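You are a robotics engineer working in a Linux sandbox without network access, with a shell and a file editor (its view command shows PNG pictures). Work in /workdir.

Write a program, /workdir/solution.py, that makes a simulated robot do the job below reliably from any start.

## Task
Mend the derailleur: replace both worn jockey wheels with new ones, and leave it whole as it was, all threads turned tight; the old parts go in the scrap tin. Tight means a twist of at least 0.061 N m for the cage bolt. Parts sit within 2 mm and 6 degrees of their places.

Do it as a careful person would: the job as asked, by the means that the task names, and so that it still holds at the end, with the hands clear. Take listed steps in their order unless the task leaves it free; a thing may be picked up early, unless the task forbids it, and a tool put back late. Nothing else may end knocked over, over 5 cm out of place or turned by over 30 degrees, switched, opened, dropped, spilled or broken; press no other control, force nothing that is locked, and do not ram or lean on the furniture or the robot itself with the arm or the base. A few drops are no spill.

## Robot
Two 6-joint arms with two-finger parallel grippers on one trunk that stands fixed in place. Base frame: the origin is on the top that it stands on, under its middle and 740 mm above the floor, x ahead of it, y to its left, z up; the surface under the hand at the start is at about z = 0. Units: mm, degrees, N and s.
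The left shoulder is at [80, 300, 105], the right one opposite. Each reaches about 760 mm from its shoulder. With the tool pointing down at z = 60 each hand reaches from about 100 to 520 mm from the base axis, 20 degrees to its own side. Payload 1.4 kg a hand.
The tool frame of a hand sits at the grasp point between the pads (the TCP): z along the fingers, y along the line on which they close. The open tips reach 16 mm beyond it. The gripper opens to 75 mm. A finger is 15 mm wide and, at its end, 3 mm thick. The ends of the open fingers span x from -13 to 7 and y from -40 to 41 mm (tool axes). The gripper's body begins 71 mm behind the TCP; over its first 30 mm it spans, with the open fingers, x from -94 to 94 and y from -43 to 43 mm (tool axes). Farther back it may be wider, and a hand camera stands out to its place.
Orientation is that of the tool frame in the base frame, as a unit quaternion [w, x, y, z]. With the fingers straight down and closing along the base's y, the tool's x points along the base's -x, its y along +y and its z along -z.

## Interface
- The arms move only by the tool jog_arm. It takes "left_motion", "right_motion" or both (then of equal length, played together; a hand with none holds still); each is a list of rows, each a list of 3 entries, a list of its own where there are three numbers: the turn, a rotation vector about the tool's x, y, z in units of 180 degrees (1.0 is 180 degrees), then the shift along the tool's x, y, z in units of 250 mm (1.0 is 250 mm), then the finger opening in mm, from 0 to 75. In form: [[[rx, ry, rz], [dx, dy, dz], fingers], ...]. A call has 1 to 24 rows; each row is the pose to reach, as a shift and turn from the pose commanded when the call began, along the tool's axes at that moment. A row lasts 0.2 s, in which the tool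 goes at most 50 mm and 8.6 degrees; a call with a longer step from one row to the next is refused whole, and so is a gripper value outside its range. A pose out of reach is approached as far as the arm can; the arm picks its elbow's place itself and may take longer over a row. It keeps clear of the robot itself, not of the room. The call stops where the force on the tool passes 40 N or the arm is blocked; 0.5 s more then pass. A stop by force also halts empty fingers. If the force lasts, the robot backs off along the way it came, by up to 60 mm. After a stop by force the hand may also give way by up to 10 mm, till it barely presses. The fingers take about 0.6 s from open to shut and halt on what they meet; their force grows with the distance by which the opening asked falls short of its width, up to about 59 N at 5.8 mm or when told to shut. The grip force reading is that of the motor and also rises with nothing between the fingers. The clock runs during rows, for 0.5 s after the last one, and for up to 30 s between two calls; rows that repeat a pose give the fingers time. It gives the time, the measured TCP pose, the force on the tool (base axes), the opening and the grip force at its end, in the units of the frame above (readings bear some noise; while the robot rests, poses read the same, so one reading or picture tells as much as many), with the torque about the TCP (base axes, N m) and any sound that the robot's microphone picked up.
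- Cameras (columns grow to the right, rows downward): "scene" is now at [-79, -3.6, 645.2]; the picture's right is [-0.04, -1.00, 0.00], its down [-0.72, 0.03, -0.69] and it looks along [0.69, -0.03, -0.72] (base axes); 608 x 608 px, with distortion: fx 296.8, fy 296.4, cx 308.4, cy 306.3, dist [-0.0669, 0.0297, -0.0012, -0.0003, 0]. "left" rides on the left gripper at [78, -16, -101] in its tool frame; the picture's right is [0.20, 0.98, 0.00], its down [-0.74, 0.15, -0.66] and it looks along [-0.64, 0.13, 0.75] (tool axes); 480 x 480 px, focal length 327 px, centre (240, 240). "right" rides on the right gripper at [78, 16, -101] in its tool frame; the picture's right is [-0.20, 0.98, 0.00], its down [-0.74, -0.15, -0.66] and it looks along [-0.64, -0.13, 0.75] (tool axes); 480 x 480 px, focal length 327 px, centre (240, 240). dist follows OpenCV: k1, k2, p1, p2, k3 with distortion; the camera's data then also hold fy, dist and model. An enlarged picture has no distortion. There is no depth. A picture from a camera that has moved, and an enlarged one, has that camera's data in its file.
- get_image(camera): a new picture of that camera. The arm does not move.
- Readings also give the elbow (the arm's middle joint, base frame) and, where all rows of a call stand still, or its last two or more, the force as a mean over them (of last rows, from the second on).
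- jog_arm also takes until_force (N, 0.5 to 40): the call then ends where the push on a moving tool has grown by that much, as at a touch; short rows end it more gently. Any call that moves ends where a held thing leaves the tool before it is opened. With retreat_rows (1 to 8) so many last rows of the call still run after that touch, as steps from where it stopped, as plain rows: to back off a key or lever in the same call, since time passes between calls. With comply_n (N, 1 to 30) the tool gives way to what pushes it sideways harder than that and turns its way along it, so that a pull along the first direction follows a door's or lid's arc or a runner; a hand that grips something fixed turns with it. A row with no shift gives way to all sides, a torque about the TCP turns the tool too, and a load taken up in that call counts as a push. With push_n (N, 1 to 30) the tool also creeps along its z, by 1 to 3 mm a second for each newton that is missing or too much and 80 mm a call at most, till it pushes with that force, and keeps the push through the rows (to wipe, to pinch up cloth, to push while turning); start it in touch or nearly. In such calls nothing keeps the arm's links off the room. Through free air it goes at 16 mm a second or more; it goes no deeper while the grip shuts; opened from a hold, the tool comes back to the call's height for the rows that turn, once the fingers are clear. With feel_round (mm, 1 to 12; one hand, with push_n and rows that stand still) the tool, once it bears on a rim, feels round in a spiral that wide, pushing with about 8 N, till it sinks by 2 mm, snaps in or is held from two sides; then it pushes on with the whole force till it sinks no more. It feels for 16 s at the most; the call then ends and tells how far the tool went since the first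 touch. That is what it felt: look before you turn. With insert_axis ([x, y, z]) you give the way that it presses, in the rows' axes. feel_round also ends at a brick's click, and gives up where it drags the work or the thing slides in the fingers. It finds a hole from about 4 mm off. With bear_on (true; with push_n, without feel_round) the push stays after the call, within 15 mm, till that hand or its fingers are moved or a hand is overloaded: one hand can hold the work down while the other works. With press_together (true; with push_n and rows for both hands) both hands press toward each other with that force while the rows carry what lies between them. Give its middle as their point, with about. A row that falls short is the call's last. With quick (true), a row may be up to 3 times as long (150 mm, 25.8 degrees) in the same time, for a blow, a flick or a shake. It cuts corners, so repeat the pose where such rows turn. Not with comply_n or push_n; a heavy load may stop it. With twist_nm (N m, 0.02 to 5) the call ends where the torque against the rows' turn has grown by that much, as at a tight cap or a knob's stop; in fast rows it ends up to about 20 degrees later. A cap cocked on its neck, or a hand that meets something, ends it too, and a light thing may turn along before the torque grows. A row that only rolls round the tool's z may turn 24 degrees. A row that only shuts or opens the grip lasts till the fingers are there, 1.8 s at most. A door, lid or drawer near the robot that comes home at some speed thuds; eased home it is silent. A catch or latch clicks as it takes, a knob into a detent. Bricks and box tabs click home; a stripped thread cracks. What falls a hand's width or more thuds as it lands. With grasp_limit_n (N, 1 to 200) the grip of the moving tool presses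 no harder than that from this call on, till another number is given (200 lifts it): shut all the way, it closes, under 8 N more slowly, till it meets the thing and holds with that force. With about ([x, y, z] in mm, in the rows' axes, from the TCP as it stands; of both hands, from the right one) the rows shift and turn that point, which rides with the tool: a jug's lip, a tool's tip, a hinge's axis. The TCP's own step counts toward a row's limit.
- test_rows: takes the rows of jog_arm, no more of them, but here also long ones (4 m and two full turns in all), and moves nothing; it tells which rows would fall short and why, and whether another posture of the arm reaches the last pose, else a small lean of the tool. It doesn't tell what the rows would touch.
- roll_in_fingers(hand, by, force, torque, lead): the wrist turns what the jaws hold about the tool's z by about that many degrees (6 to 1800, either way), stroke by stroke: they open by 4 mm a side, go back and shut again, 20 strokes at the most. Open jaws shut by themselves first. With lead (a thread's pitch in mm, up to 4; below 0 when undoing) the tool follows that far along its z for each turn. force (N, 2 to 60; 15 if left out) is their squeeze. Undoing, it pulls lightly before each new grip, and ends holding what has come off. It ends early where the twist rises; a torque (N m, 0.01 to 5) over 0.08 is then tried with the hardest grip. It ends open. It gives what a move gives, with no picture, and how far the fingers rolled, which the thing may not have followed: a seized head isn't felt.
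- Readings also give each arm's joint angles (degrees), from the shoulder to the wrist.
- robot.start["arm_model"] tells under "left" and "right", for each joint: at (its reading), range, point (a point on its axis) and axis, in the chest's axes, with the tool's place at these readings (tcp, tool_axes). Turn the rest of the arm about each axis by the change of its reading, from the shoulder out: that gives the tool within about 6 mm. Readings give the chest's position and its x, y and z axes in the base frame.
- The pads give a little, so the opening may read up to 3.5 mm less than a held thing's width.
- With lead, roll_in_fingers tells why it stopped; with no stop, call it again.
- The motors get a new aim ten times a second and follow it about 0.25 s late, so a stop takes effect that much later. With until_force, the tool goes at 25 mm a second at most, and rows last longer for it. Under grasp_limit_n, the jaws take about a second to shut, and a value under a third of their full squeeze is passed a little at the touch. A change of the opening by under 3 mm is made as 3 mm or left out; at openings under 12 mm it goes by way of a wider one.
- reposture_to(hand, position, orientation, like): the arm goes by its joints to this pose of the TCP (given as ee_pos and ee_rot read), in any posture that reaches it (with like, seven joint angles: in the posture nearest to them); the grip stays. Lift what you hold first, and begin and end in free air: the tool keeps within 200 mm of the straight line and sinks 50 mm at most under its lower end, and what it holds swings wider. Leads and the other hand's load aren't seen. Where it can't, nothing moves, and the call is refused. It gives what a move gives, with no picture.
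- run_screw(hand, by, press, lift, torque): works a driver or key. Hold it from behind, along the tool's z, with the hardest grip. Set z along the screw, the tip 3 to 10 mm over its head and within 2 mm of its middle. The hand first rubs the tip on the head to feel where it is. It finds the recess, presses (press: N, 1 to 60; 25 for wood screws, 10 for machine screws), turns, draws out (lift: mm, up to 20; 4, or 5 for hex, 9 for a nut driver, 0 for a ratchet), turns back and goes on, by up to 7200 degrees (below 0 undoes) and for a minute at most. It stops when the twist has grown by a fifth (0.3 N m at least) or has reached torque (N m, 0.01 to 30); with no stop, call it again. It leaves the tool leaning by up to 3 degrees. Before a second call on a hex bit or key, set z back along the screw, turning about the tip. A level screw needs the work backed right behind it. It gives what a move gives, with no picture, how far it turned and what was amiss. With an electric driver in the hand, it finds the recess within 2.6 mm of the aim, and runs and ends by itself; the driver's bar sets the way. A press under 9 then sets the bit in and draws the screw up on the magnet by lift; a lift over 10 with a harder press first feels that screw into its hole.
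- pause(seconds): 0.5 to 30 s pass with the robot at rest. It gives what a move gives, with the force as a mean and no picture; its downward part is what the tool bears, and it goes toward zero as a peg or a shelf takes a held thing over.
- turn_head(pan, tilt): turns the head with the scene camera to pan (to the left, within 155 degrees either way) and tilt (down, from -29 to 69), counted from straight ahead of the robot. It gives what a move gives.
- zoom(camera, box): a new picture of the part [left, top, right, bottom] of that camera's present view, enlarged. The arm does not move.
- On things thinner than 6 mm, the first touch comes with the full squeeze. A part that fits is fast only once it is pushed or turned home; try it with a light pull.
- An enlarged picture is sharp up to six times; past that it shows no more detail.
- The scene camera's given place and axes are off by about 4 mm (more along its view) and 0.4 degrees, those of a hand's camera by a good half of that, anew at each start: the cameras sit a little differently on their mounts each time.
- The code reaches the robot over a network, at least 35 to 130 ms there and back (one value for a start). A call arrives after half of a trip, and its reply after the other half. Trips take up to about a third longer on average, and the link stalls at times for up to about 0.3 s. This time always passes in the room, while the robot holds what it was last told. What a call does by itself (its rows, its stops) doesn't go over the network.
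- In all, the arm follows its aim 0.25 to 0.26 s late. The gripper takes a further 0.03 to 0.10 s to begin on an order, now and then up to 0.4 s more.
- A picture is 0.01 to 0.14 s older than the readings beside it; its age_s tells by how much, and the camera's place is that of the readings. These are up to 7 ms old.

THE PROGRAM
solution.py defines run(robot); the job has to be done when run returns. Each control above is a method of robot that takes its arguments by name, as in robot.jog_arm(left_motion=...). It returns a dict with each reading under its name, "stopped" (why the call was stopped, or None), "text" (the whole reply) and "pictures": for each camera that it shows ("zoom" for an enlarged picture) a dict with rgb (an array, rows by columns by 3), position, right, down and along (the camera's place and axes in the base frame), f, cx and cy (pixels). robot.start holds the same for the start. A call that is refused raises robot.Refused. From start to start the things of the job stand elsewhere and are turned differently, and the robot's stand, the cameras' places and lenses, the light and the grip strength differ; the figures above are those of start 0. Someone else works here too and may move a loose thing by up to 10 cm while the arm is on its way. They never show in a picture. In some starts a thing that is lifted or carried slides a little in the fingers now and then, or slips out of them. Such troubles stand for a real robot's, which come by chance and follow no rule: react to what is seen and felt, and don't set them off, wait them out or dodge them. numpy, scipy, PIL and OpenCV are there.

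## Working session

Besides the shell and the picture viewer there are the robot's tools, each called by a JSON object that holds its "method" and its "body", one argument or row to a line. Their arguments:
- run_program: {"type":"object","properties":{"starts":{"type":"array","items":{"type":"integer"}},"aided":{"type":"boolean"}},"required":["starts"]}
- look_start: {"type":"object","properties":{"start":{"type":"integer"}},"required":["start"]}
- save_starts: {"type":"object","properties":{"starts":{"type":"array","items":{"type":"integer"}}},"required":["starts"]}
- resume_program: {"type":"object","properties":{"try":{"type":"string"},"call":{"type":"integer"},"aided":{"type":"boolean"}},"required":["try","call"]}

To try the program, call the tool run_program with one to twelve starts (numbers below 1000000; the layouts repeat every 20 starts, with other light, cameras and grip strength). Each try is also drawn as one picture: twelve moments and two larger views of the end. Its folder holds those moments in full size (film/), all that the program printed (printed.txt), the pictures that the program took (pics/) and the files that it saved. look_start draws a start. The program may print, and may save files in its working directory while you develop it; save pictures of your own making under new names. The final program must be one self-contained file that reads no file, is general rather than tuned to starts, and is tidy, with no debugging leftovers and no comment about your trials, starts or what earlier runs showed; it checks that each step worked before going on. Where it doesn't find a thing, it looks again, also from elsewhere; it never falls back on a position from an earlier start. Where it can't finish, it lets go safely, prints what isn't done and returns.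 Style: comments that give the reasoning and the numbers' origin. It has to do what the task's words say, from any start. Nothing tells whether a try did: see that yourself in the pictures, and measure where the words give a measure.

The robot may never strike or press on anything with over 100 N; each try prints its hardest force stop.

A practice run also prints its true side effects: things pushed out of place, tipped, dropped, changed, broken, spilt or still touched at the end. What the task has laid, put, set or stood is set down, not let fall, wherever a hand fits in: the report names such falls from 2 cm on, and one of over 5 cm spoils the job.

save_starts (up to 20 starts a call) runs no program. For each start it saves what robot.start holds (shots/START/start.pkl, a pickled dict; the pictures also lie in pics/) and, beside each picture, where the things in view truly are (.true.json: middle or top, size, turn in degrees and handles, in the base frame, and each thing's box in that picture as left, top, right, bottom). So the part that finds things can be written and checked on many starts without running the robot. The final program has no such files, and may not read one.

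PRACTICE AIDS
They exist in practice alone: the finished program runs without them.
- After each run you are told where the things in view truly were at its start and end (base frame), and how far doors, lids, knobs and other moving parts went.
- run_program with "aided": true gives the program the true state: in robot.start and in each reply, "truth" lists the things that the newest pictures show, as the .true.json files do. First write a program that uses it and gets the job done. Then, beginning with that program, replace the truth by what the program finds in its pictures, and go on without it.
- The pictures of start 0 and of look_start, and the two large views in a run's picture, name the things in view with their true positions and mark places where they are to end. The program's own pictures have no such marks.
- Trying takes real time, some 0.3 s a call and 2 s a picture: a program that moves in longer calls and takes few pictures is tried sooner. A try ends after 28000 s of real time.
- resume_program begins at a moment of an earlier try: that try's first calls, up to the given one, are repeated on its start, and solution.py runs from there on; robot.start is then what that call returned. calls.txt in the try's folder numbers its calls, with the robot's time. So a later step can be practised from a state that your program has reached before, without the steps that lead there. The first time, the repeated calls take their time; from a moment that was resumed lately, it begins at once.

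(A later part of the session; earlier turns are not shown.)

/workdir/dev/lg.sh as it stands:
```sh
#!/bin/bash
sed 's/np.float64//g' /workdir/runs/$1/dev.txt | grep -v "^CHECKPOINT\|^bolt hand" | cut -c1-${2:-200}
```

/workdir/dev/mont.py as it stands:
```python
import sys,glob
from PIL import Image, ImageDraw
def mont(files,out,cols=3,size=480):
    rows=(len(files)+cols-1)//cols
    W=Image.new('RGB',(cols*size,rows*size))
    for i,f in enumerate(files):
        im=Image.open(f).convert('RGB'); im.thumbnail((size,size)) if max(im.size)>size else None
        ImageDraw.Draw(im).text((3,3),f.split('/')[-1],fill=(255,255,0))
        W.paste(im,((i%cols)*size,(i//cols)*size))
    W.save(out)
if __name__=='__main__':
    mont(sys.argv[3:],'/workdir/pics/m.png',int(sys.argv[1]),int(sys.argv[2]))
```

```bash
cd /workdir; dev/lg.sh 033_start42 200 | head -118; dev/lg.sh 033_start55 900 | grep snapshot
```

```text
STEP 0 finding the board [0, 0]
mount right 80 0.87 [-1.53 -1.74  0.63]
mount left 80 0.87 [-0.02 -1.02 -0.07]
  fit 0 board 656 0.89 [330.32 -11.31   1.18] yaw -0.0 tilt 0.4 moved [0. 0. 0.] [0. 0. 0.]
  fit 1 board 662 0.9 [330.35 -11.35   1.1 ] yaw -0.0 tilt 0.3 moved [0. 0. 0.] [0. 0. 0.]
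  tin [  47.5 -217.5    9. ] -0.0 1.50 None
STEP 1 making room at the holder [15, 39.0]
STEP 2 easing the right cage bolt [15, 39.0]
  fit 2 hole 0 56 0.98 [-40.15  -0.11  58.  ] yaw -0.0 tilt 0.0 moved [-0.15 -0.11  0.  ] [-0. -0. -0.]
stroke 0 0 r t 54.5 tip [-39.74 -37.35  61.28] yaw 112.0 tilt 0.5 w 6.7 grip 54.6 F [2.  2.7 0.3] T [0.03, 0.01, -0.06]  
  fit 3 hole 0 38 1.0 [-39.98  -0.34  58.  ] yaw -0.0 tilt 0.0 moved [ 0.02 -0.34  0.  ] [-0. -0. -0.]
stroke 0 154 r t 61.9 tip [-39.96 -37.    60.61] yaw 112.5 tilt 0.3 w 7.0 grip 55.3 F [2.4 2.4 1.6] T [-0.01, 0.0, -0.02]  
stroke 0 309 r t 69.1 tip [-40.25 -37.62  61.62] yaw 112.6 tilt 0.4 w 5.9 grip 54.8 F [3.1 2.7 1.5] T [0.01, 0.06, -0.09]  
stroke 0 464 r t 76.3 tip [-40.27 -37.51  61.9 ] yaw 112.0 tilt 0.5 w 7.0 grip 54.7 F [1.2 1.4 0.8] T [-0.02, -0.02, -0.1]  
stroke 0 618 r t 83.5 tip [-40.3  -37.23  61.19] yaw 112.0 tilt 0.5 w 6.7 grip 54.8 F [ 2.1  2.2 -0.1] T [-0.07, 0.0, -0.03]  
  fit 4 hole 0 39 0.97 [-39.89  -0.55  58.  ] yaw 0.0 tilt 0.0 moved [ 0.11 -0.55  0.  ] [-0. -0.  0.]
stroke 0 773 r t 91.0 tip [-39.96 -37.2   62.67] yaw 112.5 tilt 0.3 w 6.7 grip 54.9 F [2.5 2.3 1. ] T [-0.07, 0.05, -0.07]  
stroke 0 927 r t 98.5 tip [-41.26 -36.03  62.94] yaw 112.4 tilt 0.2 w 6.7 grip 54.8 F [3.8 3.  0.8] T [-0.02, 0.11, -0.05]  
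STEP 3 taking out the left cage bolt [40, 101.6]
  fit 5 hole 1 30 0.83 [-39.91  -0.3   58.  ] yaw 0.0 tilt 0.0 moved [ 0.09 -0.3   0.  ] [ 0. -0.  0.]
stroke 1 0 r t 121.9 tip [-40.84  36.22  61.24] yaw 137.8 tilt 0.1 w 7.0 grip 55.3 F [2.  3.9 1.6] T [-0.03, 0.04, -0.02]  
  fit 6 hole 1 25 0.86 [-39.83   0.49  58.  ] yaw 0.0 tilt 0.0 moved [ 0.17  0.49 -0.  ] [-0.  0.  0.]
stroke 1 173 r t 132.7 tip [-40.72  35.51  61.54] yaw 137.7 tilt 0.4 w 7.0 grip 55.0 F [2.5 3.1 1.5] T [-0.01, -0.02, -0.06]  
stroke 1 346 r t 141.7 tip [-40.5   35.57  61.14] yaw 137.5 tilt 0.5 w 6.7 grip 55.2 F [2.5 3.8 0.8] T [0.03, 0.03, -0.04]  
stroke 1 519 r t 152.1 tip [-40.8   35.22  61.14] yaw 137.4 tilt 0.8 w 5.9 grip 54.5 F [2.1 2.7 0.5] T [0.0, -0.03, -0.02]  
stroke 1 692 r t 166.9 tip [-41.5   36.27  62.83] yaw 137.5 tilt 0.3 w 5.9 grip 54.7 F [3.3 5.  1.1] T [0.05, -0.01, -0.04]  
  fit 7 hole 1 23 0.96 [-41.22   0.93  58.  ] yaw 0.0 tilt 0.0 moved [-1.22  0.93 -0.  ] [-0.  0.  0.]
stroke 1 865 r t 177.9 tip [-40.97  35.69  62.23] yaw 137.7 tilt 0.7 w 5.9 grip 55.1 F [1.5 2.8 0.4] T [0.0, -0.04, -0.05]  
stroke 1 1038 r t 191.1 tip [-41.02  35.61  62.82] yaw 137.7 tilt 0.5 w 5.9 grip 54.9 F [2.2 3.2 1. ] T [0.05, -0.07, -0.05]  
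stroke 1 1211 r t 198.8 tip [-41.12  35.82  61.81] yaw 137.5 tilt 0.8 w 6.7 grip 54.2 F [3.3 2.9 1.7] T [-0.02, 0.03, -0.01]  
stroke 1 1384 r t 210.6 tip [-41.21  35.68  62.42] yaw 137.5 tilt 0.6 w 7.0 grip 54.7 F [3.  3.8 1.1] T [0.05, -0.01, -0.08]  
  fit 8 hole 1 25 0.89 [-40.73   0.64  58.  ] yaw 0.0 tilt 0.0 moved [-0.73  0.64  0.  ] [ 0. -0.  0.]
stroke 1 1557 r t 220.0 tip [-41.61  35.5   63.64] yaw 137.4 tilt 0.4 w 6.7 grip 55.1 F [2.  3.5 0.6] T [0.0, 0.03, -0.04]  
stroke 1 1730 r t 227.7 tip [-41.41  35.84  63.33] yaw 137.4 tilt 0.7 w 7.0 grip 54.9 F [1.9 3.3 0.3] T [-0.04, -0.04, -0.05]  
stroke 1 1903 r t 236.7 tip [-41.91  35.81  63.93] yaw 137.5 tilt 0.4 w 7.0 grip 54.4 F [ 1.   0.9 -0.4] T [0.04, -0.01, -0.02]  
holds left cage bolt [ 0.09  0.   24.76] r t 263.1 tip [-40.94  36.33  64.38] yaw -35.3 tilt 0.5 w 6.7 grip 42.7 F [1.3 1.2 1.8] T [-0.1, 0.02, -0.03]  
last stroke 1 2076 r t 266.9 tip [-40.69  36.09  65.33] yaw 144.6 tilt 0.5 w 6.3 grip 40.2 F [2.6 2.3 1.8] T [-0.03, 0.04, -0.05]  
  fit 9 hole 1 28 0.9 [-40.24   0.19  58.  ] yaw 0.0 tilt 0.0 moved [-0.24  0.19 -0.  ] [-0. -0.  0.]
  fit 10 hole 1 32 0.91 [-40.19   0.21  58.  ] yaw -0.0 tilt 0.0 moved [-0.19  0.21 -0.  ] [-0. -0. -0.]
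lift test 0.0, rose 6.3
  fit 11 hole 1 49 0.91 [-40.2    0.32  58.  ] yaw 0.0 tilt 0.0 moved [-0.2   0.32  0.  ] [-0.  0.  0.]
lift test 0.1, rose 14.0
choose left cage bolt [1.] right [ -95. -101.   19.] (None, (46.916170162681965))
  tin [  47.5 -215.     9. ] -0.0 0.31 [0.  2.5 0. ]
  fit 12 held left cage bolt 19 1.0 [-94.12 -99.36  39.81] yaw 82.0 tilt 0.4 moved [ 0.05  0.14 -0.01] [-0. -0. -0.]
   hop left cage bolt [0. 0.] [ 0.58  0.47 -0.52] F 4 t 290
   hop left cage bolt [0. 0.] [ 0.18  0.73 -0.56] F 5 t 298
   hop left cage bolt [0. 0.] [-0.76  0.01 -0.68] F 3 t 304
  fit 13 held left cage bolt 19 1.0 [ -93.94 -100.48   39.66] yaw 82.1 tilt 0.3 moved [0.07 0.01 0.04] [-0.  0. -0.]
   hop left cage bolt [0.7 0. ] [ 0.87  0.18 -0.62] F 5 t 316
   hop left cage bolt [0.22 0.67] [ 0.61  0.65 -0.57] F 4 t 321
   hop left cage bolt [-0.57  0.41] [-0.51 -0.2  -0.78] F 5 t 327
   hop left cage bolt [-0.57 -0.41] [ 0.17 -0.33 -0.61] F 4 t 335
   hop left cage bolt [ 0.22 -0.67] [-1.05 -2.1  -6.43] F 1 t 339
  home left cage bolt [-0.32 -0.88 -0.04]
DONE left cage bolt [ -95. -101.   19.] t 344.6 calls 177 [([240.0, -106.0, 26.0], -103.0, 0), ([294.0, -40.0, 59.0], -86.0, 0)]
STEP 4 taking out the right cage bolt [177, 344.6]
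  fit 14 hole 0 40 0.95 [-40.93   0.61  58.  ] yaw -0.0 tilt 0.0 moved [-0.93  0.61  0.  ] [ 0.  0. -0.]
stroke 0 1082 r t 364.7 tip [-41.57 -35.51  62.69] yaw 123.2 tilt 0.4 w 5.9 grip 55.2 F [ 0.8  0.7 -0.1] T [-0.08, 0.06, -0.02]  
  fit 15 hole 0 35 0.92 [-40.64   0.7   58.  ] yaw -0.0 tilt 0.0 moved [-0.64  0.7  -0.  ] [ 0.  0. -0.]
stroke 0 1248 r t 374.1 tip [-40.84 -36.72  62.43] yaw 122.8 tilt 0.5 w 7.0 grip 55.7 F [1.6 2.3 0.2] T [-0.03, 0.01, -0.04]  
stroke 0 1413 r t 381.7 tip [-40.57 -37.36  62.57] yaw 123.0 tilt 0.8 w 7.0 grip 54.7 F [3.1 3.  0.1] T [-0.1, 0.12, -0.05]  
stroke 0 1578 r t 389.4 tip [-41.05 -36.21  63.13] yaw 123.0 tilt 0.5 w 7.0 grip 54.8 F [2.9 3.3 0.7] T [-0.04, 0.02, -0.04]  
stroke 0 1744 r t 402.5 tip [-40.86 -36.17  63.33] yaw 122.9 tilt 0.7 w 6.7 grip 54.8 F [3.3 2.7 0.8] T [-0.01, 0.02, -0.03]  
  fit 16 hole 0 39 1.0 [-39.78   0.2   58.  ] yaw -0.0 tilt 0.0 moved [ 0.22  0.2  -0.  ] [ 0.  0. -0.]
stroke 0 1909 r t 410.5 tip [-39.82 -37.21  64.04] yaw 122.7 tilt 0.5 w 7.0 grip 54.6 F [3.6 1.9 0.7] T [-0.06, 0.1, -0.03]  
holds right cage bolt [-0.24  0.   25.01] r t 430.8 tip [-40.19 -35.86  64.63] yaw -42.5 tilt 0.6 w 7.0 grip 42.6 F [ 0.  -0.2  0.2] T [0.0, 0.03, 0.0]  
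last stroke 0 2074 r t 434.7 tip [-40.19 -36.26  64.94] yaw 137.7 tilt 0.5 w 7.0 grip 42.8 F [2.8 2.5 0.5] T [0.01, 0.01, -0.06]  
  fit 17 hole 0 35 0.9 [-39.08  -0.72  58.  ] yaw -0.0 tilt 0.0 moved [ 0.92 -0.72  0.  ] [-0.  0. -0.]
  fit 18 hole 0 34 0.85 [-38.76  -1.36  58.  ] yaw -0.0 tilt 0.0 moved [ 1.24 -1.36  0.  ] [-0.  0. -0.]
lift test 0.7, rose 5.1
  fit 19 hole 0 42 0.82 [-38.56  -0.05  58.  ] yaw 0.0 tilt 0.0 moved [ 1.44 -0.05  0.  ] [-0.  0.  0.]
lift test 0.8, rose 12.8
choose right cage bolt [1.] right [ -95. -129.   19.] (None, (42.29872637568343))
  tin [  47.5 -215.     9. ] -0.0 0.73 [0.  2.5 0. ]
  fit 20 held right cage bolt 20 1.0 [ -95.2  -129.73   39.17] yaw 84.8 tilt 0.2 moved [-0.05 -0.05  0.01] [-0. -0. -0.]
   hop right cage bolt [0. 0.] [ 0.09  0.48 -0.65] F 5 t 459
   hop right cage bolt [0. 0.] [-1.37 -2.   -6.36] F 1 t 464
  home right cage bolt [ 0.19 -0.53 -0.03]
DONE right cage bolt [ -95. -129.   19.] t 468.9 calls 249 [([240.0, -106.0, 26.0], -103.0, 0), ([240.0, -134.0, 26.0], -78.0, 0)]
STEP 5 taking off the cage plate [249, 468.9]
choose cage plate [  inf  1.65 27.51   inf] right [ -84. -215.   24.] (90.0, 90.0)
choose cage plate [  inf  1.65 27.51   inf] right [ -84. -215.   24.] (90.0, 90.0)
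  fit 21 cage plate 150 0.69 [-39.24  -0.48  57.91] yaw -0.1 tilt 0.1 moved [ 0.76 -0.48 -0.09] [ 0.06  0.01 -0.08]
  fit 22 cage plate 101 0.8 [-39.13  -0.32  57.77] yaw 0.2 tilt 0.5 moved [ 0.1   0.16 -0.14] [0.41 0.22 0.29]
holds cage plate [1.02 0.15 9.95] r t 488.3 tip [-38.99   0.69  52.72] yaw 89.9 tilt 0.1 w 15.2 grip 35.2 F [-0.7 -1.1  0.2] T [-0.01, 0.0, -0.02]  
  tin [  45. -215.    9.] -0.0 0.60 [-2.5  0.   0. ]
  fit 23 held cage plate 98 0.77 [ -83.79 -213.77   44.66] yaw 0.4 tilt 0.5 moved [ 0.13  0.34 -0.87] [0.46 0.02 0.14]
  fit 24 cage plate 123 0.6 [ -84.24 -214.32   23.83] yaw -0.7 tilt 0.9 moved [-0.36  0.06 -0.17] [-0.77  0.55 -0.66]
DONE cage plate [ -84.24 -214.32   23.83] t 506.5 calls 277 [([251.0, -219.0, 22.0], -91.0, 0)]
STEP 6 scrapping the right worn wheel [277, 506.5]
choose right worn wheel [ 1.1   1.31 31.32 91.96] right [  19. -215.   17.] ((42.619598334775446), (-0.6923449051813577))
choose right worn wheel [ 1.1   1.31 31.32 91.96] right [  19. -215.   17.] ((42.619598334775446), (-0.6923449051813577))
holds right worn wheel [ 1.29 -0.01 12.96] r t 533.8 tip [-38.84 -34.92  47.96] yaw 42.7 tilt 0.1 w 46.2 grip 32.4 F [-0.4 -0.9  0.1] T [0.0, 0.04, 0.02]  
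  tin [  45. -215.    9.] 2.0 0.80 [0. 0. 0.]
  fit 25 held right worn wheel 119 0.6 [  19.4  -212.99   46.04] yaw -48.4 tilt 0.4 moved [-0.01 -0.14 -1.06] [-0.03  0.45 -5.05]
  look 47 right t 552.6 fit 24 1.0 tip [  21.99 -213.04   30.63] surprise [-0.09 -0.2  -0.28] yaw -0.6 tilt 0.6 chi -1
  fit 26 right worn wheel 118 0.55 [  19.41 -213.2    17.16] yaw -48.5 tilt 0.7 moved [-0.71  0.87  0.16] [ 0.54 -0.4  -0.1 ]
DONE right worn wheel [  19.41 -213.2    17.16] t 554.9 calls 304 [([296.0, 31.0, 50.0], -90.0, 0), ([355.0, -218.0, 17.0], -132.0, 0)]
STEP 7 scrapping the left worn wheel [304, 554.9]
choose left worn wheel [ 0.57 91.26] right [  70.98 -214.09   17.  ] ((54.75769697761544), (2.3470493748652643))
choose left worn wheel [ 0.57 91.26] right [  70.98 -214.09   17.  ] ((54.75769697761544), (2.3470493748652643))
holds left worn wheel [ 0.67  0.67 11.78] r t 574.8 tip [-39.79  36.79  46.78] yaw 54.7 tilt 0.2 w 47.4 grip 33.3 F [-2.1 -2.  -0.2] T [0.05, -0.01, 0.0]  
  tin [  47.5 -217.5    9. ] 2.0 0.61 [ 2.5 -2.5  0. ]
  fit 27 held left worn wheel 116 0.6 [  71.53 -213.04   46.51] yaw -57.2 tilt 0.1 moved [ 0.03 -0.8  -0.79] [-0.15  0.37 -4.94]
  fit 28 left worn wheel 108 0.56 [  71.76 -213.16   17.07] yaw -57.2 tilt 0.5 moved [-0.35  0.71  0.07] [ 0.24 -0.48  0.15]
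DONE left worn wheel [  71.76 -213.16   17.07] t 596.4 calls 327 [([406.0, -217.0, 17.0], -141.0, 0), ([355.0, -218.0, 17.0], -132.0, 0)]
STEP 8 fitting the right new wheel [327, 596.4]
choose right new wheel [2.56 1.17] left [-39.78 -35.8   50.  ] ((-39.56535110765401), (-136.31128209544175))
  fit 29 post 0 86 0.98 [-40.32 -34.86  56.  ] yaw 0.0 tilt 0.0 moved [-0.54  0.94  0.  ] [-0.  0.  0.]
choose right new wheel [2.59 1.17] left [-40.32 -34.86  50.  ] ((-39.56535110765401), (-136.30228673065056))
  tin [  47.5 -217.5    9. ] 2.0 0.00 [0. 0. 0.]
  fit 30 right new wheel 252 0.92 [-69.81 144.63  24.5 ] yaw -8.1 tilt 0.1 moved [ 0.19 -0.37 -0.5 ] [ 0.09 -0.08 -8.13]
  fit 31 right new wheel 213 0.89 [-69.29 144.87  24.23] yaw -6.7 tilt 0.4 moved [ 0.52  0.24 -0.27] [ 0.13 -0.22  1.4 ]
holds right new wheel [-1.24  0.02 12.19] l t 637.9 tip [-70.25 145.63  21.42] yaw -39.5 tilt 0.3 w 46.2 grip 32.7 F [ 0.7 -1.4  0.6] T [0.0, 0.07, 0.0]  
  fit 32 held right new wheel 181 0.86 [-40.21 -32.27  64.6 ] yaw -103.4 tilt 0.2 moved [-0.11 -0.15 -0.26] [ 0.01 -0.04  0.09]
   hop right new wheel [0. 0.] [ 0.44 -0.45 -1.52] F 2 t 665
   hop right new wheel [0. 0.] [ 0.5   0.57 -1.78] F 1 t 673
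   snapshot [('red jockey wheel', [295.0, -91.0, 50.0], -160.0, 0), ('red jockey wheel', [295.0, -20.0, 50.0], -167.0, 0), ('silver cage plate', [297.0, -57.0, 58.0], -90.0, 10), ('cage bolt', [241.0, -157.0, 26.0], -101.0, 0), ('cage bolt', [240.0, -185.0, 26.0], -88.0, 0), ('worn jockey wheel', [406.0, -269.0, 17.0], -144.0, 0), ('worn jockey wheel', [353.0, -270.0, 17.0], -135.0, 0), ('scrap tin', None, -90.0, None), ('derailleur job board', [335.0, -55.0, 25.0], -90.0, 0), ('long-cage derailleur', [349.0, -31.0, 32.0], -90.0, 0), ('yellow hex driver', [420.0, -165.0, 71.0], -90.0, 0), ('scrap tin', [380.0, -270.0, 22.0], -90.0, 0), ('derailleur leaflet', [597.0, -58.0, 133.0], -93.0, 0)]
```

```bash
cd /workdir; for s in 47 54 52 53 58 55 42 49; do echo "== $s"; dev/lg.sh 033_start$s 160 | awk '/^   hop/{n[$2" "$3" "$4]++} /^TROUBLE/{print} /^tight at/{print} /^lift test/{printf "%s; ", $0} /^plate heights/{print} /^  home/{print $0, "hops", h; h=0} /^   hop/{h++}'; done
```

```text
== 47
lift test 0.6, rose 7.1; lift test 0.4, rose 13.6;   home left cage bolt [ 0.6  -0.01 -1.61] hops 2
TROUBLE the fingers do not get down beside the right cage bolt [194, 399.1]
lift test 0.3, rose 5.7; lift test 0.2, rose 14.9;   home right cage bolt [ 0.55 -0.21 -0.4 ] hops 15
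  home right new wheel [ 0.8  -0.18 -0.64] hops 1
  home left new wheel [-0.11 -0.49 -0.47] hops 7
  home cage plate [ 0.04 -0.18  0.86] hops 3
plate heights [-0.52 -0.59] [-39.37 -36.57 -39.66  35.28] [-39.04 -37.12 -39.1   34.85] [-39.23 -37.19 -39.51  34.53]
  home right cage bolt [-0.17 -0.24  0.44] hops 2
TROUBLE the fingers do not get down beside the left cage bolt [706, 1185.8]
  home left cage bolt [-0.22  0.33  0.22] hops 8
tight at 47.07695598553218
tight at -26.86614297826432
TROUBLE the left hand was stopped in a stroke (stopped in row 3 (left hand): the held thing left the tool; the commanded pose is now the measured one) [897, 155
tight at -32.822638901205465
== 54
lift test 0.6, rose 2.7; lift test 0.5, rose 12.1;   home left cage bolt [-0.12 -1.    0.36] hops 1
lift test 0.2, rose 6.8; lift test 0.2, rose 13.3;   home right cage bolt [-0.65 -1.03  0.24] hops 2
  home right new wheel [ 0.53  0.09 -0.16] hops 5
  home left new wheel [ 0.37 -0.03  0.11] hops 3
  home cage plate [-0.05 -2.71  0.91] hops 2
plate heights [1.11 1.21] [-38.95 -40.21 -42.69  32.4 ] [-39.76 -39.13 -43.46  33.67] [-39.4  -37.4  -40.4   34.59]
TROUBLE the cage plate did not sit on its posts [498, 867.2]
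  home cage plate [-0.47 -2.36  0.87] hops 3
plate heights [1.25 1.29] [-38.81 -40.84 -42.77  31.81] [-39.66 -39.58 -43.56  33.19] [-39.08 -37.96 -39.92  33.99]
TROUBLE the cage plate did not sit on its posts [587, 985.5]
  home cage plate [ 0.3  -1.87  0.85] hops 10
plate heights [-0.57  0.83] [-39.04 -36.74 -43.24  34.53] [-38.87 -37.51 -43.41  35.74] [-39.29 -37.86 -40.16  34.03]
  home right cage bolt [-0.12  0.03 -0.18] hops 2
  home left cage bolt [ 0.44  0.05 -0.73] hops 2
tight at -904.7743346146739
tight at -7.790787333706561
== 52
lift test 0.2, rose 4.5; lift test 0.3, rose 13.6;   home left cage bolt [-0.63  0.22 -0.02] hops 1
lift test 1.4, rose 4.8; lift test 1.6, rose 11.1;   home right cage bolt [-0.33 -0.5  -0.07] hops 1
  home right new wheel [ 0.63  0.14 -1.22] hops 11
  home left new wheel [ 0.46  0.33 -0.83] hops 11
  home cage plate [-0.24 -0.01  0.42] hops 2
plate heights [0.37 0.31] [-41.03 -35.69 -40.55  36.06] [-41.04 -35.18 -40.45  36.54] [-40.99 -36.07 -40.78  35.44]
  home right cage bolt [ 0.34 -0.05  0.61] hops 6
  home left cage bolt [ 0.26 -0.35  0.81] hops 2
tight at -28.732922263624317
tight at 23.76982360917532
== 53
lift test 0.0, rose 5.1; lift test 0.1, rose 11.7;   home left cage bolt [-0.48 -0.76  0.1 ] hops 1
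lift test 0.1, rose 4.7; lift test 0.3, rose 12.6;   home right cage bolt [ 0.26 -1.27 -0.01] hops 1
  home right new wheel [ 0.73  0.03 -0.89] hops 1
  home left new wheel [ 0.34 -0.33 -0.63] hops 1
  home cage plate [-0.09 -0.44  1.  ] hops 2
plate heights [-0.96 -0.57] [-40.01 -36.51 -40.45  35.04] [-39.17 -37.3  -39.61  34.85] [-39.76 -37.45 -40.26  34.36]
  home right cage bolt [0.52 0.37 0.92] hops 2
  home left cage bolt [0.16 0.02 0.42] hops 2
tight at -4.182866214920068
tight at 2.2678796844691647
== 58
lift test 0.1, rose 3.8; lift test 0.1, rose 14.2;   home left cage bolt [-0.08 -1.19  0.42] hops 1
lift test 0.1, rose 4.2; lift test 0.4, rose 11.5;   home right cage bolt [ 0.44 -1.06 -0.05] hops 1
  home right new wheel [ 0.72  0.68 -0.83] hops 5
  home left new wheel [ 0.46 -0.33 -0.33] hops 1
  home cage plate [-0.14  0.13  0.69] hops 2
plate heights [-0.78 -0.58] [-41.15 -36.08 -41.03  35.48] [-40.35 -36.68 -40.14  35.34] [-40.97 -36.99 -40.6   34.88]
  home right cage bolt [-0.18  0.32  0.28] hops 2
  home left cage bolt [ 0.3  -0.17  0.28] hops 2
tight at -7.912454574334163
tight at 27.774069900371757
== 55
lift test 0.1, rose 4.5; lift test 0.7, rose 12.2;   home left cage bolt [ 0.43 -1.22 -0.12] hops 1
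lift test 0.2, rose 4.7; lift test 0.0, rose 12.6;   home right cage bolt [-0.37 -1.23 -0.24] hops 1
  home right new wheel [ 0.8   0.52 -1.21] hops 2
  home left new wheel [-0.06 -0.55  0.01] hops 15
  home cage plate [ 1.83 -0.72  1.29] hops 7
TROUBLE the cage plate did not stay in its place [538, 918.5]
== 42
lift test 0.0, rose 6.3; lift test 0.1, rose 14.0;   home left cage bolt [-0.32 -0.88 -0.04] hops 8
lift test 0.7, rose 5.1; lift test 0.8, rose 12.8;   home right cage bolt [ 0.19 -0.53 -0.03] hops 2
TROUBLE the right new wheel does not go into its place [565, 957.8]
TROUBLE the scrap tin seems to have been moved [574, 979.7]
TROUBLE the scrap tin seems to have been moved [582, 1002.4]
TROUBLE the scrap tin seems to have been moved [590, 1024.7]
TROUBLE the scrap tin seems to have been moved [598, 1047.5]
TROUBLE the scrap tin seems to have been moved [606, 1070.1]
TROUBLE the scrap tin seems to have been moved [614, 1093.0]
== 49
lift test 0.2, rose 6.0; lift test 0.1, rose 13.6;   home left cage bolt [ 0.02  0.05 -1.19] hops 2
lift test 0.8, rose 5.8; lift test 0.8, rose 13.3;   home right cage bolt [ 0.66  0.27 -0.13] hops 1
  home right new wheel [ 1.1   0.01 -0.82] hops 3
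  home left new wheel [ 0.2  -0.44 -0.81] hops 5
  home cage plate [ 0.41 -0.19  0.92] hops 6
plate heights [-0.96 -0.42] [-39.16 -36.28 -40.09  35.31] [-39.16 -36.99 -40.09  35.01] [-39.22 -37.38 -39.63  34.37]
  home right cage bolt [ 0.26 -0.53 -0.01] hops 3
  home left cage bolt [-0.66 -0.09 -0.15] hops 8
tight at 43.86409534172887
tight at -10.630894149285098
```

```bash
cd /workdir; dev/lg.sh 033_start42 200 | sed -n 116,135p; python3 dev/mont.py 2 600 runs/033_start42/fit029.jpg runs/033_start42/fit032.jpg runs/033_start42/fit035.jpg runs/033_start42/fit037.jpg; cat dev/p2_model.py
```

```text
  fit 32 held right new wheel 181 0.86 [-40.21 -32.27  64.6 ] yaw -103.4 tilt 0.2 moved [-0.11 -0.15 -0.26] [ 0.01 -0.04  0.09]
   hop right new wheel [0. 0.] [ 0.44 -0.45 -1.52] F 2 t 665
   hop right new wheel [0. 0.] [ 0.5   0.57 -1.78] F 1 t 673
   hop right new wheel [0. 0.] [-0.01  1.1  -2.11] F 3 t 680
  fit 33 held right new wheel 207 0.86 [-39.85 -32.19  65.34] yaw -102.7 tilt 4.0 moved [-0.02 -0.01  0.13] [-3.26  2.22  0.78]
   hop right new wheel [0.7 0. ] [ 1.19  0.1  -1.68] F 3 t 695
   hop right new wheel [0.22 0.67] [ 0.36  0.88 -1.87] F 2 t 700
   hop right new wheel [-0.57  0.41] [-0.58  0.51 -1.63] F 1 t 708
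   hop right new wheel [-0.57 -0.41] [ 0.23 -0.43 -2.  ] F 0 t 716
   hop right new wheel [ 0.22 -0.67] [ 0.53 -0.5  -1.82] F 2 t 722
  fit 34 held right new wheel 201 0.84 [-39.57 -33.29  67.  ] yaw -102.1 tilt 1.0 moved [-0.02 -0.05  0.03] [-0.9   0.32  0.46]
   hop right new wheel [0. 0.] [ 0.82  0.48 -1.82] F 1 t 737
   hop right new wheel [0. 0.] [ 0.08 -0.01 -1.99] F 1 t 745
  fit 35 held right new wheel 212 0.86 [-40.64 -34.2   66.79] yaw -102.4 tilt 0.3 moved [-0.01 -0.01  0.03] [-0.18  0.02  0.17]
   hop right new wheel [1.3 0. ] [ 1.91  0.42 -2.09] F 1 t 758
   hop right new wheel [0.92 0.92] [ 1.53  0.7  -2.23] F 4 t 766
   hop right new wheel [0.  1.3] [ 0.56  2.11 -2.26] F 2 t 774
   hop right new wheel [-0.92  0.92] [-0.27  1.69 -2.21] F 2 t 781
   hop right new wheel [-1.3  0. ] [-0.82 -0.56 -2.33] F 1 t 789
   hop right new wheel [-0.92 -0.92] [-0.7  -0.49 -2.37] F 1 t 796

# ----------------------------------------------------------------------------------------------
# The job board and the parts.
# ----------------------------------------------------------------------------------------------
MAT_Z, MAT_HALF = 9.0, (135, 280)
FIXTURES = [
    box(-134.45, 134.25, -279.8, 279.8, -2, MAT_Z, MAT, 6),  # the mat; its shadow makes its side seem 2 mm taller
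    box(-63.8, -16.1, -61.9, -18.6, MAT_Z, 42.4, WOOD, 3),   # block under the cage's end
    box(-53.2, -41.9, 50.2, 77.7, MAT_Z, 30.5, WOOD, 3),     # four cheeks round the derailleur
    box(-3.4, 43.7, 77.5, 91.3, MAT_Z, 30.5, WOOD, 3),
    box(-3.4, 43.7, 36.6, 50.0, MAT_Z, 30.5, WOOD, 3),
    box(81.0, 92.3, 37.9, 65.7, MAT_Z, 30.5, WOOD, 3),
    box(69.6, 100.8, -126.2, -94.4, MAT_Z, 48.6, WOOD, 3),   # the driver's stand
    box(-101.9, -88.0, -141.1, -89.6, MAT_Z, 26.6, WOOD, 3),  # holder for the bolts
    box(-103.6, -65.0, -203.2, -196.0, MAT_Z, 20.8, WOOD, 3),  # two rails for the plate
    box(-103.6, -65.0, -234.9, -227.9, MAT_Z, 20.8, WOOD, 3),
    cylinder(90, 150, 8.6, MAT_Z, 21, WOOD, 3),              # four pegs for wheels
    cylinder(90, 215, 8.6, MAT_Z, 21, WOOD, 3),
    cylinder(-70, 145, 8.6, MAT_Z, 21, WOOD),
    cylinder(-70, 230, 8.6, MAT_Z, 21, WOOD),
]
DERAILLEUR = [
    cylinder(-26, 64, 14.6, MAT_Z, 44.6, DARK, 3),           # the cage's pivot
    box(-14, 48, 50.5, 77.4, MAT_Z, 36.5, DARK),             # the link and its steel cover
    box(-7.6, 43, 53.9, 73.6, 36.5, 37.0, STEEL, 3),
    box(42, 80, 37, 77, MAT_Z, 48, VAGUE),                   # hanger end and barrel adjuster
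    box(46, 72, 70, 100, 18, 36, VAGUE),
    box(-49, -31, -36, 36, 42.4, 46, VAGUE),                 # inner cage plate
    box(-46, -20, 40, 60, 42.4, 46, VAGUE),
    *[cylinder(-40, y, 13.5, 42.4, 46, VAGUE) for y in (-36, 36)],
    box(-25.5, -16.3, -46, -26, 42.4, 46, VAGUE),            # two lugs of the block hold its end
    box(-63.7, -54.5, -46, -26, 42.4, 46, VAGUE),
]
DRIVER = [box(76, 94, -150, -70, 114, 134, VAGUE), cylinder(85, -110, 6, 49, 114, VAGUE)]
BEHIND = [box(180, 500, -240, 240, 0, 300, VAGUE)]           # the leaflet stands there
POSTS, POST_TOP = [vec(-40, -36), vec(-40, 36)], 56.0
PEGS, PEG_TOP = [vec(-70, 145), vec(-70, 230)], 21.0
HOLES, HOLDER_TOP = [vec(-95, -129), vec(-95, -101)], 27.0
RAILS, RAIL_TOP = vec(-84, -215), 21.0

TIN_HALF, TIN_HEIGHT, TIN_FLOOR = (62.5, 50), 26.0, 4.0
TIN_WALLS = [box(*sides, 0, TIN_HEIGHT, VAGUE)
             for sides in ((-63, -59, -50, 50), (59, 63, -50, 50), (-63, 63, -50, -46), (-63, 63, 46, 50))]
TIN_HULL = [box(-66, 66, -54, 54, 0, TIN_HEIGHT + 2, VAGUE)]


def wheel_shape(stuff, hub, disc, hole, root, tip):
    """A jockey wheel of eleven teeth, about its middle: the radii of its disc and of the holes in that,
    and a tooth's (radius, half width) at its root and at its tip."""
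    tooth = Solid([(root[0], -root[1]), (tip[0], -tip[1]), tip, root], -1.1, 1.1, stuff, 1.5)
    holes = [(x, y, hole) for x, y in ring(0, 0, 14.25, 11)]
    return [cylinder(0, 0, disc, -1.1, 1.1, stuff, 1.5, holes), cylinder(0, 0, 10.5, -4, 3.7, hub, 1.5),
            *[tooth.at(Pose(R=about_z(k * 360 / 11))) for k in range(11)]]


def plate_shape():
    """The cage plate, about the middle of its top.  Steel mirrors the room, so only that face is sought."""
    solids = [box(-7.75, 7.75, -30, 30, 0, 0, STEEL, 1.5), box(-7, 7, -30, 30, -3, -0.2, VAGUE)]
    for end in (-36, 36):
        solids += [cylinder(0, end, 11.9, 0, 0, STEEL, 1.0, [(0, end, 2.95)]),
                   cylinder(0, end, 11, -4, -3, VAGUE, holes=[(0, end, 9)])]
    return solids


POST = [cylinder(0, 0, 4.2, -0.3, -0.3, STEEL, 0.5), cylinder(0, 0, 2.35, -0.29, -0.29, DARK, 0.4)]


@dataclass(eq=False)
class Kind:
    """What parts of one sort share."""
    shape: list      # solids whose edges the cameras seek
    hull: list       # plain solids that stand for it as an obstacle
    radius: float
    top: float       # heights over its origin: of its top, and of the fingertips that take it
    tips: float
    width: float     # what the fingers read when they hold it
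    opening: float
    slide: np.ndarray  # how it may slide and swing between the pads: a covariance in tool axes
    turns: tuple = (0,)
    hover: float = 6.0  # how high over its place it is held to be looked at


TEETH = tuple(range(-16, 17, 4))  # a wheel looks the same every 32.7 degrees
DISC = [cylinder(0, 0, 26, -1.5, 1.5, VAGUE), cylinder(0, 0, 12, -4, 4, VAGUE)]
NEW = Kind(wheel_shape(RED, STEEL, 18.4, 2.22, (17.9, 4.25), (25.3, 0.93)), DISC, 26, 4, -3.8, 47.5, 62,
           spread_of((2, 0.6, 0.7), (0.7, 3, 4)), TEETH)
WORN = Kind(wheel_shape(DARK, DARK, 18.8, 1.95, (17.9, 3.75), (24.4, 0.1)), DISC, 26, 4, -3.0, 46.5, 62, NEW.slide, TEETH)
PLATE = Kind(plate_shape(), [box(-9, 9, -30, 30, -4, 0.5, VAGUE), *[cylinder(0, y, 13, -4, 0.5, VAGUE) for y in (-36, 36)]],
             48, 0, -5.0, 15.2, 30, spread_of((2, 0.3, 0.7), (0.5, 2, 0.5)), tuple(range(-14, 15, 2)))
# An M5 bolt, about its tip: 8 mm of thread, the first of them chamfered, under a head 5 mm high.
# The head's rounded top shows no sure edge, so the bolt's tilt is not sought.
BOLT = Kind([cylinder(0, 0, 2.52, 1.05, 8, STEEL, 0.4), cylinder(0, 0, 4.25, 8, 8, STEEL, 0.5), cylinder(0, 0, 4.1, 8.2, 12.5, VAGUE)],
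            [cylinder(0, 0, 5, 0, 13, VAGUE)], 8, 13, 9.6, 6.2, 19, spread_of((1, 0.15, 0.3), 0.01), hover=12)


@dataclass(eq=False)
class Part:
    name: str
    kind: Kind
    pose: Pose  # where it was last seen or set down


# ----------------------------------------------------------------------------------------------
# The hand, in tool axes.
# ----------------------------------------------------------------------------------------------
TIP_Z = 15.0
HAND_F = 327.0  # a hand camera's focal length in px
# Straight stretches of one finger's outline, y counted outward from its pad: (from, to, points,
# the side on which the background lies).
FINGER_LINES = [((6.06, 3.41, 11), (5.95, 7.39, -11), 12, 1), ((6.07, 10.71, -20), (5.92, 21.72, -46), 14, 1),
                ((-9.96, 0, 10), (-46.69, 0, -40), 20, -1)]
FINGER_TIP = [(6, 0, 15), (6, 3, 15), (-7, 0, 15), (-7, 3, 15)]
FINGER_KNEE = [(6, 0, -15), (6, 8.5, -15), (-28, 0, -15), (-28, 8.5, -15)]
FINGER_ROOT = [(6, 0, -66), (6, 25, -52), (6, 28, -70), (-62, 0, -62), (-62, 25, -62)]
PALM = [(x, y, z) for x in (14, -90) for y in (-75, 75) for z in (-70, -100)]


def hand_outline(opening):
    """Points on the fingers and on the gripper's body, to keep them clear of things."""
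    def frame(x0, x1, y0, y1, z, spacing):
        xs, ys = (np.linspace(a, b, int((b - a) / spacing) + 2) for a, b in ((x0, x1), (y0, y1)))
        return [(x, y, z) for x in xs for y in ys]

    finger = [point for z in (15, 10, 5, 0, -5, -10, -20, -35, -50, -65)
              for point in frame(-7 + 0.7 * (z - 15), 6, 0, np.interp(z, (-52, -15, 15), (25, 8.5, 3)), z, 4 if z > -15 else 12)]
    finger = np.array(finger) + vec(0, opening / 2, 0)
    return np.vstack([finger, finger * vec(1, -1, 1), *[frame(-94, 94, -43, 43, z, 15) for z in (-71, -90, -110, -130)]])


def nominal_mount(side):
    """A hand camera's pose in its tool frame, as the robot's data sheet gives it."""
    s = 1 if side == "right" else -1
    axes = np.array([(-0.2039 * s, 0.979, 0), (-0.7398, -0.1537 * s, -0.6551), (-0.6413, -0.1339 * s, 0.7555)])
    return Pose((77.7, 16 * s, -100.7), turn(turn_of(axes.T)))
```

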